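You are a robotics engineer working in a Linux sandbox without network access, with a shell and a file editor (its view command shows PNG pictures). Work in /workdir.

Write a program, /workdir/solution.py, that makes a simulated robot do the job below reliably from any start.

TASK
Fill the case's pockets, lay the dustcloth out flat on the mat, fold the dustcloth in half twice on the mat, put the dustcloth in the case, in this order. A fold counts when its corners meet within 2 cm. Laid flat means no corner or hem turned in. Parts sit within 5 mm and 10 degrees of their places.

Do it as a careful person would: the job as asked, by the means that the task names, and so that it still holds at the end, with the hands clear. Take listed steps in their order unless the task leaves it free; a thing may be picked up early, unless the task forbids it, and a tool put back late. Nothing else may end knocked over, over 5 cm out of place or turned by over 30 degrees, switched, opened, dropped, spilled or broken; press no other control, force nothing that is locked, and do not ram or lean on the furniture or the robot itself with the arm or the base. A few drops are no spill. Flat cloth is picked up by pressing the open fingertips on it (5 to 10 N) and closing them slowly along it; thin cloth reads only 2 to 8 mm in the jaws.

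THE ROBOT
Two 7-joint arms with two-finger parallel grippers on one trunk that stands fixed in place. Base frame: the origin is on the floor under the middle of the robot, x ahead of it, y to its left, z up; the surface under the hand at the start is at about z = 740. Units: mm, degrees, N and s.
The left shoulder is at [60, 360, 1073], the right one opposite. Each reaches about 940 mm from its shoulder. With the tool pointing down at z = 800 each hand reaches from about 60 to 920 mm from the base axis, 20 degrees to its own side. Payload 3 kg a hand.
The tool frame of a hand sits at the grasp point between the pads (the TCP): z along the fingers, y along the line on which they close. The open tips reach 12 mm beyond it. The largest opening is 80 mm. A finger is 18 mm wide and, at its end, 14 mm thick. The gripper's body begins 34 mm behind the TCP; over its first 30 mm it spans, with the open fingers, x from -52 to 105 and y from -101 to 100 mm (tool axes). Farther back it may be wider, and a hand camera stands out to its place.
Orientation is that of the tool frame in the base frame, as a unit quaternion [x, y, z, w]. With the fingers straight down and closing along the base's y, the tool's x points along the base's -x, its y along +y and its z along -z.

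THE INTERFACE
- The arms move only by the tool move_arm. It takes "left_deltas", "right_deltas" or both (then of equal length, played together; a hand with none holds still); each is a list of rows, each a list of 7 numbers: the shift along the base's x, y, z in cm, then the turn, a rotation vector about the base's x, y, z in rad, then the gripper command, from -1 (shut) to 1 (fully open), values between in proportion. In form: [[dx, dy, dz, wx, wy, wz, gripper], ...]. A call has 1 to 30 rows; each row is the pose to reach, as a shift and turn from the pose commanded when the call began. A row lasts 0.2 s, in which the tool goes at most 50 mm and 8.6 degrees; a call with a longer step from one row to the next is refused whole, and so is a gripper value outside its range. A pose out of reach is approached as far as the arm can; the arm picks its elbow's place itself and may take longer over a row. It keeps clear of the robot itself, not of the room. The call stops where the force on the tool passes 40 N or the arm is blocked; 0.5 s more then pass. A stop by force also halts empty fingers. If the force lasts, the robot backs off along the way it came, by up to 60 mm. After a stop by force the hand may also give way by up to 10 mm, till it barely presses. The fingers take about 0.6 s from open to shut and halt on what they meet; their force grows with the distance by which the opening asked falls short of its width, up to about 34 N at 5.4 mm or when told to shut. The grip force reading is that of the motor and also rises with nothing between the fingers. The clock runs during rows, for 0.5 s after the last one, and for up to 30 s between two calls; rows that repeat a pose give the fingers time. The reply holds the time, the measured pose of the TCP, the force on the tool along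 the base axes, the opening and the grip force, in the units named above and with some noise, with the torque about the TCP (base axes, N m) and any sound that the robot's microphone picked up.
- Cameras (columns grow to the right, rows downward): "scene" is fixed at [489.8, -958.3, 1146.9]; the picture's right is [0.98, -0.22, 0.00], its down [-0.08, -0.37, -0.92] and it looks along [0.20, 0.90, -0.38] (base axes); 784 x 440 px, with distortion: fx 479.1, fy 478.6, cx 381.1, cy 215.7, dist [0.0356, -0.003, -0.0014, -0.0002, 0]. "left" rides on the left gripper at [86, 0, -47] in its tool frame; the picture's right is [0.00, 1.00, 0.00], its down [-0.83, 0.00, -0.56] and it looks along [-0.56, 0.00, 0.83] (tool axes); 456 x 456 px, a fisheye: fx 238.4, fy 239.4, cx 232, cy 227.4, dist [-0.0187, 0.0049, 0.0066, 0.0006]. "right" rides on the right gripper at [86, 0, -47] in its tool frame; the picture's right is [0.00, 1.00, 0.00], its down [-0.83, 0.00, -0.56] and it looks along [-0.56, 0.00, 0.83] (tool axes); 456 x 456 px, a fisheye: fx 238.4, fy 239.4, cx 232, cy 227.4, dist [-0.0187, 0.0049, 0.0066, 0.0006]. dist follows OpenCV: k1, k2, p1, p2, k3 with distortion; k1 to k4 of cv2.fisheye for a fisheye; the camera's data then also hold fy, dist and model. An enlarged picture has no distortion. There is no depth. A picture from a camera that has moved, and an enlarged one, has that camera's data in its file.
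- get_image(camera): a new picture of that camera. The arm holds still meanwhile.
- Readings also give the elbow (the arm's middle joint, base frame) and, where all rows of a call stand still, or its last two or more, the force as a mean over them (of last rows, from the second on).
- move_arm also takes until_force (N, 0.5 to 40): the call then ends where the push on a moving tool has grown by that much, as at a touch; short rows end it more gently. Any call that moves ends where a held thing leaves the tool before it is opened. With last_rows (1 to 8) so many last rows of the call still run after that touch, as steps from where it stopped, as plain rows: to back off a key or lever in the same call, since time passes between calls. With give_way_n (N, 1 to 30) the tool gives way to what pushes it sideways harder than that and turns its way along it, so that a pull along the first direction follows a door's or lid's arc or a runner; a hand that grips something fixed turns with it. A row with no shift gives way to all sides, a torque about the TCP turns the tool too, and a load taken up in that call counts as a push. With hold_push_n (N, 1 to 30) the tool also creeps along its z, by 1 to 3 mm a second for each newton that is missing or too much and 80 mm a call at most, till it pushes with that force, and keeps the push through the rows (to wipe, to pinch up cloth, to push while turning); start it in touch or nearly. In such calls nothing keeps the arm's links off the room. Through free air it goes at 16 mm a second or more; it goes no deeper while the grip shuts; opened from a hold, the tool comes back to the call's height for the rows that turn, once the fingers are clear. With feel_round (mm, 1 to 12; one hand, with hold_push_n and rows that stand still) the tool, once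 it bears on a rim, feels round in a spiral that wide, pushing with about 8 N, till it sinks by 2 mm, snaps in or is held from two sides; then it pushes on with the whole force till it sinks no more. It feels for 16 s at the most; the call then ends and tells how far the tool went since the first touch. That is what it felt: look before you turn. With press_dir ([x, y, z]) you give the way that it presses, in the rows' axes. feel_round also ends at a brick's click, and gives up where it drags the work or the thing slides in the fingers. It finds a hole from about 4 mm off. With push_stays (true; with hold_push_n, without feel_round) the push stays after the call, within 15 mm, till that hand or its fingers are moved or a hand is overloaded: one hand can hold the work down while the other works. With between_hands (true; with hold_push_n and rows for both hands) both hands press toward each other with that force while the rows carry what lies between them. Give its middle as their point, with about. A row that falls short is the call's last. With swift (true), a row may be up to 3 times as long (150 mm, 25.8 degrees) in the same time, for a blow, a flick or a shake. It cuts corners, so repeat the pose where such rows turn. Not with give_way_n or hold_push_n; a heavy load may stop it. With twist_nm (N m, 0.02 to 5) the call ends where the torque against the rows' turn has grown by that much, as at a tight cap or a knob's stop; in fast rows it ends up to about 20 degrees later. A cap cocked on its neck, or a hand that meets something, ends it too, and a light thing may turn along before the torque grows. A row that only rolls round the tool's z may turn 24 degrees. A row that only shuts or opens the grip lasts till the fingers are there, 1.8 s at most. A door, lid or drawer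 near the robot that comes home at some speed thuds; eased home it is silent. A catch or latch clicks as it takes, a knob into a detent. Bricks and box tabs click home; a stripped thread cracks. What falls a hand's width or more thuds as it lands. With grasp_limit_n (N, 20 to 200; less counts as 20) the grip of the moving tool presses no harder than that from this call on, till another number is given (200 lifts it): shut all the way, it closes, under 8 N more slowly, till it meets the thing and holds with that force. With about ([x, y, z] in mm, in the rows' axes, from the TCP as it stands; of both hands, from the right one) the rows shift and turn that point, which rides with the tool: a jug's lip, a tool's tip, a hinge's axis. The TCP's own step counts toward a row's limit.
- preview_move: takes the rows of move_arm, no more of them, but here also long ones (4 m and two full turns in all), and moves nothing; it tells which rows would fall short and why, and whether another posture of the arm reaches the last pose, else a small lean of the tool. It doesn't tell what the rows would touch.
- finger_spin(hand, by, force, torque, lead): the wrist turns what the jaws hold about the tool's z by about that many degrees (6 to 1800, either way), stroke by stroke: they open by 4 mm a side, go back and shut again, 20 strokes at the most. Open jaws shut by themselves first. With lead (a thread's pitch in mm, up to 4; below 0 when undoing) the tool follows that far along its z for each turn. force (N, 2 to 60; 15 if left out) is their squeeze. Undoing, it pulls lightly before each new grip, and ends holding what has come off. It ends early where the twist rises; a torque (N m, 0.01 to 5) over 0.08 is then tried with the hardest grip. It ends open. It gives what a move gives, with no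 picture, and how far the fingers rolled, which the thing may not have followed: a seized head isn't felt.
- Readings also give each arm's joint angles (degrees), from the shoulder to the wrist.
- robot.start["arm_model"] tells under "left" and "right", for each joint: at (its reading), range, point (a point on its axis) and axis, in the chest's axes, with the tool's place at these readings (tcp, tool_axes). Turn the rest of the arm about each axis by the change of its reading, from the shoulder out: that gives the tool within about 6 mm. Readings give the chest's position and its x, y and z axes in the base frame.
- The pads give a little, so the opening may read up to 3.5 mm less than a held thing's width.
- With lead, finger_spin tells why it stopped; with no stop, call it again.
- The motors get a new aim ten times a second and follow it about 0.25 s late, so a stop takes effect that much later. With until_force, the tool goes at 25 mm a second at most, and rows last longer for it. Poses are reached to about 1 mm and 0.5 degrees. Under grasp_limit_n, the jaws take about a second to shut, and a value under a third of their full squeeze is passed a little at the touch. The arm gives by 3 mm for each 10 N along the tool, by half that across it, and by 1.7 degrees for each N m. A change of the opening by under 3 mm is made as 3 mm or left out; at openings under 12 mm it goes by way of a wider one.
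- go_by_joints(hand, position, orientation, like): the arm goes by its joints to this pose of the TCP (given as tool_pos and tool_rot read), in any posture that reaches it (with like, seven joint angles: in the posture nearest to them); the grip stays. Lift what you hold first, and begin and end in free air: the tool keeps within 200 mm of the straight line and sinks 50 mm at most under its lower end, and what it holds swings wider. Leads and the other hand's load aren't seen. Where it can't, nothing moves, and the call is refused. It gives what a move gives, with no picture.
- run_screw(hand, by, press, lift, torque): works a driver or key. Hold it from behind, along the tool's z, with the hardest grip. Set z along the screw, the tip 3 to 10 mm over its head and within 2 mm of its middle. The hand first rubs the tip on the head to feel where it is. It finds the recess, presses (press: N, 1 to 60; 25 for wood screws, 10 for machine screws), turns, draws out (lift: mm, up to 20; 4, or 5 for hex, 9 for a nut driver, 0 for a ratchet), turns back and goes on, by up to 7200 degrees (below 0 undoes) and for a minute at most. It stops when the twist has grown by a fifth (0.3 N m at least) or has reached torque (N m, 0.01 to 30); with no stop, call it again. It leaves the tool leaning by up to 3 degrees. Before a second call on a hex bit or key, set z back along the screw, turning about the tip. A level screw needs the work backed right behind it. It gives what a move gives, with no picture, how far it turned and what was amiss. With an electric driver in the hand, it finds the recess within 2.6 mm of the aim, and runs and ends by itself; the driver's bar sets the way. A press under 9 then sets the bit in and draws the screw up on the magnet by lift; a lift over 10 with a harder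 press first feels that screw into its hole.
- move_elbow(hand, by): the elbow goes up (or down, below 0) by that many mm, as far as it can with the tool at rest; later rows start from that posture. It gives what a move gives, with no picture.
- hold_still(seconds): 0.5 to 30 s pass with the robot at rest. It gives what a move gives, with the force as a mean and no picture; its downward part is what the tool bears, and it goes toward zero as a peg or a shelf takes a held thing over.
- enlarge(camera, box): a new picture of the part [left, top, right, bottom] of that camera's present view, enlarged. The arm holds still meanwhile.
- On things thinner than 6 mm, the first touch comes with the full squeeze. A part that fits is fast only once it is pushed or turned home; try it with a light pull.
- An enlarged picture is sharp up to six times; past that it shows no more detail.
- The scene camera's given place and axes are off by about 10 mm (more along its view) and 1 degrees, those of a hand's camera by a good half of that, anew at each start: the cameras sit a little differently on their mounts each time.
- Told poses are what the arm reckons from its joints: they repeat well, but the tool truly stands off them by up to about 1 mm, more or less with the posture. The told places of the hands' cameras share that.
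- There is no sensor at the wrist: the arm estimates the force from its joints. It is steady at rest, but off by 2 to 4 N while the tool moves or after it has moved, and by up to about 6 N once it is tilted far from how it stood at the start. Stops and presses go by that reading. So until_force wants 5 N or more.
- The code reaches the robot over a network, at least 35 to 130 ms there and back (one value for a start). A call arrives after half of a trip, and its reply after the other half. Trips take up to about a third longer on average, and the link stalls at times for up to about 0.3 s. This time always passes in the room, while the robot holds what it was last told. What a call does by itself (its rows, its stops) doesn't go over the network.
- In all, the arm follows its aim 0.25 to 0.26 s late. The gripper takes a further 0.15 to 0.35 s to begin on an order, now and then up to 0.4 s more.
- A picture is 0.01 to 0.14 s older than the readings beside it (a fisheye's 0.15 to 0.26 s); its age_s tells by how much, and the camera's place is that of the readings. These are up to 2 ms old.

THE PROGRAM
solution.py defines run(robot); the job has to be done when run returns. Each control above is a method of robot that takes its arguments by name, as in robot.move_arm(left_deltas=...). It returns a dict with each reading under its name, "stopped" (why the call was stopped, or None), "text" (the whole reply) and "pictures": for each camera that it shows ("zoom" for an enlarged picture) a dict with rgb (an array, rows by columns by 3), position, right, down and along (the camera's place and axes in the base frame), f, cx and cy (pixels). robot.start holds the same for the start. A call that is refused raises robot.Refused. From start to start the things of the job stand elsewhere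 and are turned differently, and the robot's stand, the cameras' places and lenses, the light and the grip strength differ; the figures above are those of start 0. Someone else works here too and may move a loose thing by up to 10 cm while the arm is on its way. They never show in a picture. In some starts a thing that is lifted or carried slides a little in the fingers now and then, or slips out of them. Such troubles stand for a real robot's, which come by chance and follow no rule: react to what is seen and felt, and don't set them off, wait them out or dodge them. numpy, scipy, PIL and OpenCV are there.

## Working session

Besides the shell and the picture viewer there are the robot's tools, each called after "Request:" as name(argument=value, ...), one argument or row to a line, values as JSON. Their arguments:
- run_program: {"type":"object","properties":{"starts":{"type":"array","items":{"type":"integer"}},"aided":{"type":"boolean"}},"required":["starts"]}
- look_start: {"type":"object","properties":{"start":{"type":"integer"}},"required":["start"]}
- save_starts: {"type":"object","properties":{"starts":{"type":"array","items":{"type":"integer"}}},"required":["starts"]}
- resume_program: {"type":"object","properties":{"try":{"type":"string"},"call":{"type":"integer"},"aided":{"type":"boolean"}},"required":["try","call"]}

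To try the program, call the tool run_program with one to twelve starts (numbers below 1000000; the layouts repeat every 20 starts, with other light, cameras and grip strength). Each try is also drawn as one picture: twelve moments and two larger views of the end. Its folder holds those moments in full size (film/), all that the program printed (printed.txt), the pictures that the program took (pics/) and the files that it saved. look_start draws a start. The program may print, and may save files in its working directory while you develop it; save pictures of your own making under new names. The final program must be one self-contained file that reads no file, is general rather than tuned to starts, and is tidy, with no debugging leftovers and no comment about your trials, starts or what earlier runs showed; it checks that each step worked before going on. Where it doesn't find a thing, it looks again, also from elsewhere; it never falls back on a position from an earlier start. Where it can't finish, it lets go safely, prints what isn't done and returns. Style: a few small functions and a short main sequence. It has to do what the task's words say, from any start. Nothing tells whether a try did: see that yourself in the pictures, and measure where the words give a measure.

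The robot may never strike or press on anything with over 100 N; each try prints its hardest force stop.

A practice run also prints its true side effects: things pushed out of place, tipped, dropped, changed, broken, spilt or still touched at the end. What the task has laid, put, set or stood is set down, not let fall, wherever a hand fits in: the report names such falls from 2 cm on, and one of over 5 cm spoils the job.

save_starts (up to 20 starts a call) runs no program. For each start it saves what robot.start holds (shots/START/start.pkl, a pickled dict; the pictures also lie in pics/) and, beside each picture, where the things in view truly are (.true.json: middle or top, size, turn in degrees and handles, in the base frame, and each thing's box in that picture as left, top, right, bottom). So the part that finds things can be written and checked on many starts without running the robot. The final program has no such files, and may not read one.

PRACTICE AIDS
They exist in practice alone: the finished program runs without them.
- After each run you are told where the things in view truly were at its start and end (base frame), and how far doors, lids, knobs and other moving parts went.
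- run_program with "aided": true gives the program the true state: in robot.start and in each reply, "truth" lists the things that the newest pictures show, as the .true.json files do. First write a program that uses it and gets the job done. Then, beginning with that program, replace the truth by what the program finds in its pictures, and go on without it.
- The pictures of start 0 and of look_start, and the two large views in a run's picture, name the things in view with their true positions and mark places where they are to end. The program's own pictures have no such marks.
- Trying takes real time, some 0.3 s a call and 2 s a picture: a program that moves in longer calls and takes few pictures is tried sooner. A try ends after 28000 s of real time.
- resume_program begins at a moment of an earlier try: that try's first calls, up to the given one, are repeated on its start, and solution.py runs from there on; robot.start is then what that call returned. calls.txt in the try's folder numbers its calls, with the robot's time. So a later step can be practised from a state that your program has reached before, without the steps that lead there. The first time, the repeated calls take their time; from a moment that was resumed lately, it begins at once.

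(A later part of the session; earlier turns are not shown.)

```bash
cd /workdir; cat dev/src/20_things.py dev/src/30_bench.py dev/src/40_parts.py
```

```text
# ---------------------------------------------------------------- the things and how they look

TABLE_Z = 740.0
MAT_SIZE, MAT_THICKNESS = (360, 420), 2.0
CASE_SIZE, POCKET_DEPTH = (350, 250, 46), 14.0
BAY_MIDDLE, BAY_SIZE = vec(-74, 0, 4), (192, 240)


def tinted(middle, spread, least_saturation):
    """A test for a hue; a strictness above 1 asks for more saturation."""
    return lambda hue, saturation, value, strictness=1: (
        (np.abs(wrap(hue - middle)) < spread) & (saturation > least_saturation * strictness))


def white(hue, saturation, value, strictness=1):
    return (saturation < 0.22) & (value > 0.5 + 0.8 * strictness)


table_green = tinted(130, 45, 0.11)
case_blue = tinted(212, 25, 0.2)
pocket_yellow = tinted(44, 24, 0.3)
STRICTNESS = 1, 1.35, 1.8


@dataclass(eq=False)
class Part:
    """A part as it stands in its pocket, from the middle of its foot: shape has the colour, rest has not."""
    name: str
    colour: object
    shape: np.ndarray
    grip_height: float
    pocket_at: tuple
    pocket: np.ndarray
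    rest: np.ndarray = None

    @property
    def body(self):
        return self.shape if self.rest is None else np.vstack([self.shape, self.rest])

    @property
    def is_round(self):
        return len(self.pocket) > 8


BOTTLE = Part("thread lock bottle", tinted(0, 13, 0.3), rings((13, 0), (13, 48)), 46,
              (143, 12), rings((14.5, 0)), rings((6, 58), (2, 80)))
POT = Part("grease pot", white, rings((23, 40), (22, 42)), 33, (137, 85), rings((24.5, 0)), rings((22, 0)))
DRIVER = Part("short screwdriver", tinted(133, 25, 0.27),
              turn(30).apply(rings((11, 35), (16.5, 43), (16.5, 82), (11, 90), sides=6)), 70,
              (140.5, -70), rings((4, 0)), rings((1, 0), (2.7, 5)))
WAX = Part("wax stick", tinted(21, 11, 0.35), rings((10.5, 0), (10.5, 61), (9.5, 62)), 50, (62, 6), rings((12, 0)))
BOX = Part("bit box", tinted(49, 16, 0.28), np.vstack([block(34, 67, 26), block(31, 70, 26), block(31, 67, 28)]), 25,
           (62, -71.5), block(37, 73, 0))
TAPE = Part("tape roll", tinted(220, 18, 0.24), rings((27, 0), (27, 25)), 23, (62, 78.5), rings((28.5, 0)))
PARTS = BOTTLE, POT, DRIVER, BOX, WAX, TAPE
COMPASS = heading(np.arange(0, 360, 10))


def blobs(mask, least=20):
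    outlines, _ = cv2.findContours(cv2.morphologyEx(mask.astype(np.uint8), cv2.MORPH_OPEN, disc(1)),
                                   cv2.RETR_EXTERNAL, cv2.CHAIN_APPROX_NONE)
    return [outline[:, 0] for outline in outlines if cv2.contourArea(outline) > least]


def reach_gaps(view, points, outline, level):
    """By how much the points' silhouette reaches beyond an outline on that level, in each compass direction."""
    return (view.cast(points, level) @ COMPASS.T).max(0) - (outline @ COMPASS.T).max(0)


def fit_silhouette(view, shape, guess, outline_px):
    """Slides and turns a shape about the vertical till its silhouette fits an outline. Gives its pose and the misfit."""
    middle = guess(shape.mean(0))
    outline = view.on_level(outline_px, middle[2])
    start = (outline.min(0) + outline.max(0)) / 2

    def moved(x):
        return Pose(start + vec(x[:2], 0), turn(x[2])) * Pose(guess.at - middle, guess.rot)

    def gaps(x):
        return reach_gaps(view, moved(x)(shape), outline, middle[2]) + x[3]

    fit = np.zeros(4)
    for scale in (3, 0.6):
        fit = least_squares(lambda x: vec(gaps(x), x[2] / 60, 3 * x[3]), fit, loss="cauchy", f_scale=scale,
                            x_scale=[1, 1, 3, 1], max_nfev=25).x
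    return moved(fit), np.abs(gaps(fit)).mean() + abs(fit[3]) / 3


def stances(part, z, long_way):
    """The poses in which a part may rest on a level, given the bearing of its silhouette's long side."""
    rots = [] if part is DRIVER else [turn(long_way + 90)]
    if part in (BOTTLE, DRIVER, WAX):
        rots.append(turn(long_way, 90))
    return [Pose((z - rot.apply(part.body)[:, 2].min()) * UP, rot) for rot in rots]


def is_upright(pose):
    return pose.rot.apply(UP)[2] > 0.7


def tip_first(view, part, pose):
    """The pose of a lying part, turned end for end if its bright tip shows at the other end."""
    middle, tip = part.shape.mean(0), part.rest.mean(0)
    other = pose * Pose(2 * middle, turn(0, 0, 180))
    line = np.linspace(0.75 * tip + 0.25 * middle, tip, 12)[None]
    return max(pose, other, key=lambda p: view.sample(p(line)).min(-1).mean())


def find_part(view, part, z, near=None, hidden=False):
    """The pose of the part, resting at height z, that best fits a blob of its colour, or None."""
    colours, fits = view.colours(), []
    for strictness in STRICTNESS:
        for outline in blobs(part.colour(*colours, strictness) & ~np.asarray(hidden)):
            middle, sides, angle = cv2.minAreaRect(np.float32(view.on_level(outline, z + 20)[:, :2]))
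            if 15 < min(sides) and max(sides) < 130 and (near is None or norm(near[:2] - middle) < 40):
                for stance in stances(part, z, angle + 90 * (sides[1] > sides[0])):
                    pose, misfit = fit_silhouette(view, part.shape, stance, outline)
                    fits.append((misfit + 0.5 * (not is_upright(pose) and part is not DRIVER), pose))
    misfit, pose = min(fits, key=lambda fit: fit[0], default=(np.inf, None))
    say("find", part.name, len(fits), misfit, pose and pose.at, pose and pose.yaw)
    if misfit > 2.2:
        return None
    return pose if part.rest is None or is_upright(pose) else tip_first(view, part, pose)


def find_pocket(view, part, expected):
    """The pose of the part's empty pocket, if the view shows it near the expected one."""
    hue, saturation, value = view.colours()
    yellow_rim = Pose(expected.at - (part is POT) * POCKET_DEPTH * UP, expected.rot)
    fits = [fit_silhouette(view, part.pocket, yellow_rim, outline) for strictness in STRICTNESS
            for outline in blobs(pocket_yellow(hue, saturation, value, strictness) | (part is DRIVER) & (value < 0.5))
            if norm(view.on_level(outline, expected.at[2]).mean(0) - expected.at) < 20]
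    pose, misfit = min(fits, key=lambda fit: fit[1], default=(None, np.inf))
    say("pocket", part.name, len(fits), misfit, pose and pose.at, pose and pose.yaw, "expected", expected.at)
    if misfit > 1.2:
        return None
    return Pose(vec(pose.at[:2], expected.at[2]), expected.rot if part.is_round else pose.rot)


def match_pattern(plan, evidence, pattern, yaws):
    """The pose on a plan that best lays a pattern over the evidence, both being lists of signed images, and its score."""
    best = -np.inf, None
    for yaw in yaws:
        patch = Plan(vec(0, 0, 0), 300, 300, plan.cell)
        score = sum(cv2.filter2D(np.float32(image), -1, np.float32(kernel / np.abs(kernel).sum()), borderType=cv2.BORDER_CONSTANT)
                    for image, kernel in zip(evidence, pattern(patch, turn(yaw))))
        _, top, _, px = cv2.minMaxLoc(score)
        best = max(best, (top / len(evidence), Pose(plan.world(px), turn(yaw))), key=lambda item: item[0])
    return best[::-1]


def signed(view, plan, colour):
    """+1 where the plan has the colour, -1 where it has not, 0 where it isn't seen."""
    return (2.0 * colour(*view.colours(plan)) - 1) * view.clear(plan.points)


def with_rim(mask, width):
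    return grown(mask, -1) * 1.0 - (grown(mask, width) & ~grown(mask, 1))


def find_mat(view):
    def pattern(patch, rot):
        inside = patch.footprint(rot.apply(block(*MAT_SIZE, 0)))
        return [-with_rim(inside, 6) * ~grown(inside, -10)]

    plan = Plan(vec(760, 0, TABLE_Z + MAT_THICKNESS), 420, 700, 3)
    pose, score = match_pattern(plan, [signed(view, plan, table_green)], pattern, np.arange(-20, 21, 2))
    return pose if score > 0.45 else None


def find_case(view):
    """The case's pose, with the origin in the middle of its underside."""
    def pattern(patch, rot):
        pockets = np.any([patch.footprint(rot.apply(part.pocket + vec(part.pocket_at, 0))) for part in PARTS], 0)
        outside = patch.footprint(rot.apply(block(*CASE_SIZE)))
        bay = patch.footprint(rot.apply(block(*BAY_SIZE, 0) + BAY_MIDDLE))
        return with_rim(pockets, 4), with_rim(bay, 8) * ~grown(bay, -10), -with_rim(outside, 5) * ~grown(outside, -6)

    plan = Plan(vec(760, -100, TABLE_Z + CASE_SIZE[2]), 420, 700, 2.5)
    evidence = [signed(view, plan, colour) for colour in (pocket_yellow, case_blue, table_green)]
    pose, score = match_pattern(plan, evidence, pattern, np.arange(-40, 41, 4))
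    pose, score = match_pattern(plan, evidence, pattern, pose.yaw + np.arange(-3, 4))
    return Pose(pose.at - CASE_SIZE[2] * UP, pose.rot) if score > 0.35 else None


def find_table_end(view, start, way):
    """How far the green table top goes on from a point in a compass direction, or None."""
    steps = np.arange(0, 400, 0.5)
    band = start + steps[:, None, None] * heading(way) + np.arange(-150, 150, 4)[:, None] * heading(way + 90)
    rgb = view.sample(band) / view.grey
    green = np.median(rgb[..., 1] - rgb[..., 0], 1)
    level = np.maximum.accumulate(green)
    beyond = steps[(green < level / 2) & (level > 0.08)]
    return beyond[0] if len(beyond) else None
# ---------------------------------------------------------------- the bench

def hand_points(opening):
    """Points on the outside of a hand, in its tool frame."""
    fingers = [lattice([-9, 0, 9], [side * (opening / 2 + out)], [z])
               for side in (1, -1) for out, z in ((0, 12), (7, 12), (14, 12), (14, -8), (21, -20), (28, -30))]
    across = np.linspace(-100, 100, 26)
    return np.vstack([*fingers, lattice([-22, -11, 0, 11, 22], across, [-34]), lattice([-32, 32], across, [-60, -80, -100]),
                      lattice([-52, -40], [-16, 0, 16], [-35, -55, -78]), lattice([70, 88, 105], [-15, 0, 15], [-34, -50]),
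                      rings((45, -110), (45, -150), (50, -200)), rings((45, -110), sides=12) - [45, 45, 0]])


class Bench:
    """Where things were last seen."""

    plan = Plan(vec(780, 0, TABLE_Z), 390, 780, 3)

    def __init__(self, rig):
        self.rig, self.mat, self.case, self.parts = rig, None, None, {}
        self.edge_x, self.wall_y, self.cloth = None, None, None

    @property
    def lane(self):
        """The y along which the cloth is spread: on the mat, but a little away from the case."""
        return self.mat.at[1] + 20

    @property
    def foam_z(self):
        return self.case.at[2] + CASE_SIZE[2]

    def pocket(self, part):
        return self.case * Pose(vec(part.pocket_at, CASE_SIZE[2]), turn(0))

    def heights(self, margin, without=None):
        """The lowest level at which a hand keeps a margin from everything, over the whole plan."""
        heights = np.full(self.plan.shape, self.mat.at[2] + 1)
        leaflet = self.mat.at[2] + 1.3 * (self.plan.points[..., 0] - self.mat.at[0] - MAT_SIZE[0] / 2 - 15)
        case, bay = (self.plan.footprint(self.case(box)) for box in (block(*CASE_SIZE), block(*BAY_SIZE, 0) + BAY_MIDDLE))
        tops = [(case, self.case(BAY_MIDDLE)[2] + 1), (case & ~bay, self.foam_z + 1.5), (self.plan.points[..., 1] > self.wall_y, 1500)]
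        for part, pose in self.parts.items():
            if part is not without:
                tops.append((self.plan.footprint(pose(part.body)), pose(part.body)[:, 2].max() + margin * 0.7))
        for footprint, top in tops:
            heights = np.maximum(heights, top * grown(footprint, margin / self.plan.cell))
        return np.maximum(heights, leaflet)

    def overlap(self, heights, points):
        """By how much the points would have to rise to be clear of the heights."""
        px = np.clip(np.round(self.plan.pixels(points)).astype(int), 0, np.array(self.plan.shape[::-1]) - 1)
        return (heights[px[:, 1], px[:, 0]] - points[:, 2]).max()

    def travel(self, hand, goal, load=np.zeros((0, 3)), without=None):
        """Takes a hand and its load up, across and down to a waypoint, or as far down as is clear."""
        heights, points = self.heights(15, without), np.vstack([hand_points(max(hand.reading("width"), goal[6])), load])
        way = np.linspace(hand.here, goal, 25)
        floors = [w[2] + 10 + self.overlap(heights, Pose(w[:3], tool_turn(w[3:6]))(points)) for w in way]
        start, end = way[0].copy(), goal.copy()
        start[2], end[2] = np.maximum([start[2], end[2]], max(floors))
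        start[6], goal = hand.opening, vec(goal[:2], max(goal[2], floors[-1]), goal[3:])
        return self.rig.move({hand: [start, end, goal]})


def parking(hand):
    return hand.waypoint(vec(450, 330 * hand.side, 1080), (180, 0, 0), FULL_OPENING)


def first_look(bench):
    """Finds the mat and the case, and from the mat's grey the colour cast of each camera."""
    rig = bench.rig
    rig.move({hand: [hand.toward(vec(hand.pose.at[:2], max(hand.pose.at[2], 1000)), opening=FULL_OPENING)] for hand in rig.hands})
    for x, shift, z in ((600, 0, 1100), (620, -120, 1150), (620, 120, 1150), (540, 0, 1200)):
        rig.move({hand: [hand.waypoint(vec(x, 230 * hand.side + shift, z), (180, 0, 0))] for hand in rig.hands})
        views = {hand: hand.look() for hand in rig.hands}
        bench.mat = find_mat(views[rig.right]) or find_mat(views[rig.left])
        if bench.mat:
            spots = bench.mat(lattice(range(-150, 150, 5), range(-180, 180, 5), [0]))
            for hand, view in views.items():
                hand.grey = view.grey = np.median(view.sample(spots[None])[0][view.clear(spots)], 0).astype(np.float32)
            bench.case = find_case(views[rig.right])
            if bench.case:
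                return
    raise Trouble("the mat and the case were not found")


def calibrate(bench):
    """Measures how the hand cameras sit, from views of the bench at several places and attitudes."""
    rig, middle = bench.rig, bench.mat.at + 20 * UP
    views = {hand: [] for hand in rig.hands}
    for distance in (250, 290):
        for x, y, facing, lean in ((20, -110, 180, 0), (20, 110, 180, 0), (-90, 0, 180, 10), (0, 0, 90, -12),
                                   (-90, 0, 80, 30), (30, 110, 10, 5), (30, -110, 10, 5), (70, 0, 10, 38)):
            rig.move({hand: [hand.gazing(middle + [x, y + 290 * hand.side, 0], distance, (facing * hand.side, lean, 0))]
                      for hand in rig.hands})
            for hand in rig.hands:
                views[hand].append(hand.look())
        mounts = [fit_mount(views[hand], Plan(middle + [80, 290 * hand.side, 0], 340, 400, 1.0)) for hand in rig.hands]
        say("mounts", *[m if m is None else vec(m[:3], np.degrees(m[3:]) * 10) for m in mounts])
        if all(mount is not None for mount in mounts):
            rig.left.mount, rig.right.mount = mounts
            return views
    raise Trouble("the hand cameras could not be calibrated")


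def survey(bench, hand, target, distance=350):
    bench.travel(hand, hand.gazing(target, distance, (10 * hand.side, 12, 0)))
    return hand.look()


def measure_table(bench):
    """Finds the table's front edge and its end at the wall, and the mat's place more exactly."""
    rig = bench.rig
    for shift in (0, -40, 40):
        rig.move({hand: [hand.gazing(vec(670, bench.mat.at[1] + y + shift, TABLE_Z), 380, (0, 20, 0))]
                  for hand, y in ((rig.left, 340), (rig.right, -10))})
        right_view, left_view = rig.right.look(), rig.left.look()
        bench.mat = find_mat(right_view) or bench.mat
        front, side = (vec(bench.mat(spot)[:2], TABLE_Z) for spot in ([-170, 0, 0], [-40, 200, 0]))
        to_edge, to_wall = find_table_end(right_view, front, 180), find_table_end(left_view, side + [0, 250, 0], 90)
        say("table", bench.mat.at, to_edge and front[0] - to_edge, to_wall and side[1] + 250 + to_wall)
        if to_edge and to_wall:
            bench.edge_x, bench.wall_y = front[0] - to_edge, side[1] + 250 + to_wall
            return
    raise Trouble("the table's edges were not found")
# ---------------------------------------------------------------- filling the pockets

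@dataclass
class Transfer:
    """How a hand takes a part and where it lets go: held is the part's pose in the tool frame."""
    hand: Hand
    held: Pose
    target: Pose
    width: float

    @property
    def opening(self):
        return min(self.width + 22, FULL_OPENING)

    def waypoint(self, pose, rise=0.0):
        tool = pose * self.held.inverse()
        return self.hand.waypoint(tool.at + rise * UP, attitude_of(tool.rot))


def grips(part, pose):
    at = pose(part.grip_height * UP)
    if is_upright(pose):
        facings, leans = pose.yaw + np.arange(0, 360, 15 if part.is_round else 90), (20, 30, 10, 0, 40)
    else:
        at[2] = max(at[2] + 3, pose(part.body)[:, 2].min() + 18)
        facings, leans = bearing(pose.rot.apply(-UP)) + np.array([0, 180]), (45, -20, 25, 0)
    return [Pose(at, tool_turn((facing, lean, 0))) for lean in leans for facing in facings]


def seat_depth(part):
    return 35 if part is DRIVER else POCKET_DEPTH


def seats(bench, part):
    pocket = bench.pocket(part)
    return [pocket * Pose(-seat_depth(part) * UP, turn(yaw)) for yaw in range(0, 360, 15 if part.is_round else 180)]


def plan_transfer(bench, hand, part, pose, targets, may_drop=0.0):
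    """The handiest way to take the part to one of the target poses without touching anything else, or None."""
    def strain(tool):
        facing, lean, _ = attitude_of(tool.rot)
        return abs(wrap(facing - bearing(tool.at - hand.shoulder) - 15 * hand.side)) / 3 + abs(lean - 20)

    def possible(tool, opening, slack):
        return hand.reaches(tool.at, attitude_of(tool.rot)) and bench.overlap(heights, tool(hand_points(opening))) <= slack

    for margin in (15, 6):
        heights = bench.heights(margin, without=part)
        for grip in sorted(grips(part, pose), key=strain):
            held = grip.inverse() * pose
            transfer = Transfer(hand, held, None, np.ptp(held(part.body)[:, 1]))
            if possible(grip, transfer.opening, 0):
                for transfer.target in sorted(targets, key=lambda target: strain(target * held.inverse())):
                    if possible(transfer.target * held.inverse(), min(transfer.width + 12, FULL_OPENING), may_drop):
                        return transfer
    return None


def plan_filling(bench, part, pose):
    return plan_transfer(bench, bench.rig.right, part, pose, seats(bench, part), 15 if part is DRIVER else 8)


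def plan_shift(bench, part):
    """A move of the part to a free spot on the mat from which it can be put in its pocket."""
    pose, heights = bench.parts[part], bench.heights(24, without=part)
    spots = bench.mat(lattice(range(-140, 60, 30), range(-170, 150, 30), [0]))
    for spot in sorted(spots, key=lambda spot: norm(spot - pose.at) + norm(spot - bench.rig.right.shoulder)):
        for way in (-30, -140, 170) if not is_upright(pose) else (0,):
            rot = turn(way - bearing(pose.rot.apply(-UP))) if not is_upright(pose) else turn(-pose.yaw)
            target = Pose(spot, rot) * Pose(-vec(pose(part.body).mean(0)[:2], pose(part.body)[:, 2].min()), turn(0)) * pose
            if bench.overlap(heights, target(part.body)) < 2 and plan_filling(bench, part, target):
                yaws = range(0, 360, 30) if part.is_round and is_upright(pose) else (0,)
                for hand in bench.rig.hands[::-1]:
                    transfer = plan_transfer(bench, hand, part, pose, [target * Pose(0 * UP, turn(yaw)) for yaw in yaws])
                    if transfer:
                        return transfer
    return None


def over(hand, point, attitude):
    """The waypoint that has the camera straight above a point."""
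    attitude = attitude[0], max(attitude[1], 10), 0
    return hand.waypoint(point + 150 * UP - tool_turn(attitude).apply(LENS), attitude)


def surroundings(points, margin=14):
    return np.vstack([points + margin * way for way in COMPASS[::9]])


def case_in_view(bench, view):
    return filled_hull(view.rgb.shape, view.pixels(bench.case(lattice(range(-175, 176, 25), (-125, 125), (0, 46)))))


def locate_parts(bench, parts):
    """Looks for the parts on and around the mat, from further places as long as any is missing."""
    missing = list(parts)
    for shift in ((-40, 0), (-110, 130), (-110, -130), (60, 130), (60, -130)):
        view = survey(bench, bench.rig.right, bench.mat.at + vec(shift, 0))
        for part in list(missing):
            pose = find_part(view, part, bench.mat.at[2], hidden=case_in_view(bench, view))
            if pose and view.clear(pose(part.body)).all():
                bench.parts[part] = pose
                missing.remove(part)
        if not missing:
            break
    for part in missing:
        bench.parts.pop(part, None)


def locate_pocket(bench, part, attitude, load=np.zeros((0, 3))):
    """Looks straight down into the part's pocket and puts the case's known place right by it."""
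    hand = bench.rig.right
    for _ in range(3):
        expected = bench.pocket(part)
        bench.travel(hand, over(hand, expected.at, attitude), load, without=part if len(load) else None)
        pocket = find_pocket(hand.look(surroundings(expected(part.pocket), 20)), part, expected)
        if pocket:
            bench.case = Pose(pocket.at, pocket.rot) * Pose(-vec(part.pocket_at, CASE_SIZE[2]), turn(0))
            if norm(pocket.at - expected.at) < 8:
                return True
        else:
            bench.travel(hand, hand.gazing(bench.case.at + [60, 0, 0], 380, attitude), load)
            bench.case = find_case(hand.look()) or bench.case
    return False


def holds(transfer):
    return transfer.width - 8 < transfer.hand.reading("width") < transfer.width + 3


def take(bench, part, transfer):
    """Looks at the part from straight above and grips it. Tells whether it is in the hand."""
    hand, pose = transfer.hand, bench.parts[part]
    floor = pose(part.body)[:, 2].min()
    bench.travel(hand, over(hand, pose(part.shape.mean(0)), transfer.waypoint(pose)[3:6]))
    seen = find_part(hand.look(surroundings(pose(part.body))), part, floor, near=pose(part.shape.mean(0)))
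    if not seen or norm(seen.at - pose.at) > 12:
        return False
    if is_upright(pose):
        seen.rot = turn(pose.yaw + (0 if part.is_round else wrap(seen.yaw - pose.yaw, 180)))
    else:
        seen.rot = turn(wrap(bearing(seen.rot.apply(UP)) - bearing(pose.rot.apply(UP)))) * pose.rot
    bench.parts[part], grip = seen, transfer.waypoint(seen)
    say("take", part.name, seen.at, truth(part.name) and truth(part.name)["centre"], grip)
    bench.travel(hand, vec(grip[:6], transfer.opening))
    if hand.go(grip[:3], grip[3:6], until_force=12) and hand.go(grip[:3], grip[3:6]):
        bench.rig.play({hand: [hand.toward(opening=0)] * 3})
        transfer.held = hand.pose.inverse() * seen
        say("gripped", hand.reading("width"), transfer.width, hand.pose.at - grip[:3], hand.reading("contact_force"))
        transfer.held.at[1] -= transfer.held(part.shape.mean(0))[1]
        if holds(transfer):
            hand.look()
            return True
    let_go(transfer, transfer.opening)
    return False


def let_go(transfer, opening=None):
    hand = transfer.hand
    opening = opening or min(transfer.width + 12, FULL_OPENING)
    hand.rig.move({hand: [hand.toward(opening=opening)] * 3 + [hand.toward(hand.pose.at + 45 * UP, opening=opening)]}, speed=20)


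def set_down(bench, part, transfer):
    hand, goal = transfer.hand, transfer.waypoint(transfer.target, -1)
    bench.travel(hand, goal, transfer.held(part.body), without=part)
    if holds(transfer):
        hand.go(goal[:3], goal[3:6], until_force=6)
    let_go(transfer)
    bench.parts[part] = transfer.target


def insert(bench, part, transfer):
    """Lowers the held part into its pocket, feeling for it if it meets the rim, and lets go."""
    hand, rig, load = transfer.hand, bench.rig, transfer.held(part.body)
    yaw = transfer.target.yaw - bench.case.yaw
    if part is not DRIVER and not locate_pocket(bench, part, transfer.waypoint(transfer.target)[3:6], load):
        return False
    seat = bench.pocket(part) * Pose(-seat_depth(part) * UP, turn(yaw))
    above, goal = transfer.waypoint(seat, seat_depth(part) + 5), transfer.waypoint(seat)
    goal[2] += max(bench.overlap(bench.heights(6, part), (seat * transfer.held.inverse())(hand_points(transfer.width + 12))), 0)
    bench.travel(hand, above, load, without=part)
    rig.move({hand: [above] * 2}, speed=10)
    hand.look()
    if not holds(transfer):
        return False
    hand.go(above[:3], above[3:6])
    hand.go(goal[:3], goal[3:6], until_force=8)
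    depth = bench.foam_z - (hand.pose * transfer.held).at[2]
    say("insert", part.name, "depth", depth, "aimed", seat_depth(part) - (goal[2] - transfer.waypoint(seat)[2]), hand.pose.at - goal[:3], hand.reading("contact_force"), goal)
    if depth < 3.5:
        rig.play({hand: [hand.toward()] * 2}, hold_push_n=8, feel_round=5, press_dir=[0, 0, -1])
        say("felt", hand.pose.at - goal[:3], rig.readings["text"][:200])
        hand.go(vec(hand.pose.at[:2], goal[2]), until_force=8)
        depth = bench.foam_z - (hand.pose * transfer.held).at[2]
    if depth < 3.5:
        return False
    let_go(transfer)
    bench.parts[part] = seat
    return True


def fill_pocket(bench, part, loose):
    for _ in range(6):
        locate_parts(bench, loose)
        if part not in bench.parts:
            continue
        filling = plan_filling(bench, part, bench.parts[part])
        transfer = filling or plan_shift(bench, part)
        say("plan", part.name, bool(filling), transfer and transfer.hand.name, transfer and transfer.waypoint(bench.parts[part]), transfer and transfer.waypoint(transfer.target))
        if transfer is None:
            return False
        if filling and part is DRIVER and not locate_pocket(bench, part, (-10, 25, 0)):
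            continue
        if transfer.hand is bench.rig.left:
            bench.travel(bench.rig.right, parking(bench.rig.right))
        try:
            if take(bench, part, transfer):
                if filling and insert(bench, part, transfer):
                    return True
                transfer.target = bench.parts[part] if filling else transfer.target
                set_down(bench, part, transfer)
        except Mishap as mishap:
            say("mishap", mishap)
            if holds(transfer):
                transfer.target = bench.parts[part]
                set_down(bench, part, transfer)
            else:
                let_go(transfer)
        if transfer.hand is bench.rig.left:
            bench.travel(bench.rig.left, parking(bench.rig.left))
    return False


def fill_pockets(bench):
    bench.travel(bench.rig.left, parking(bench.rig.left))
    loose = list(PARTS)
    for part in 2 * PARTS:
        if part in loose and fill_pocket(bench, part, loose):
            loose.remove(part)
    if loose:
        raise Trouble("not in its pocket: " + ", ".join(part.name for part in loose))
```

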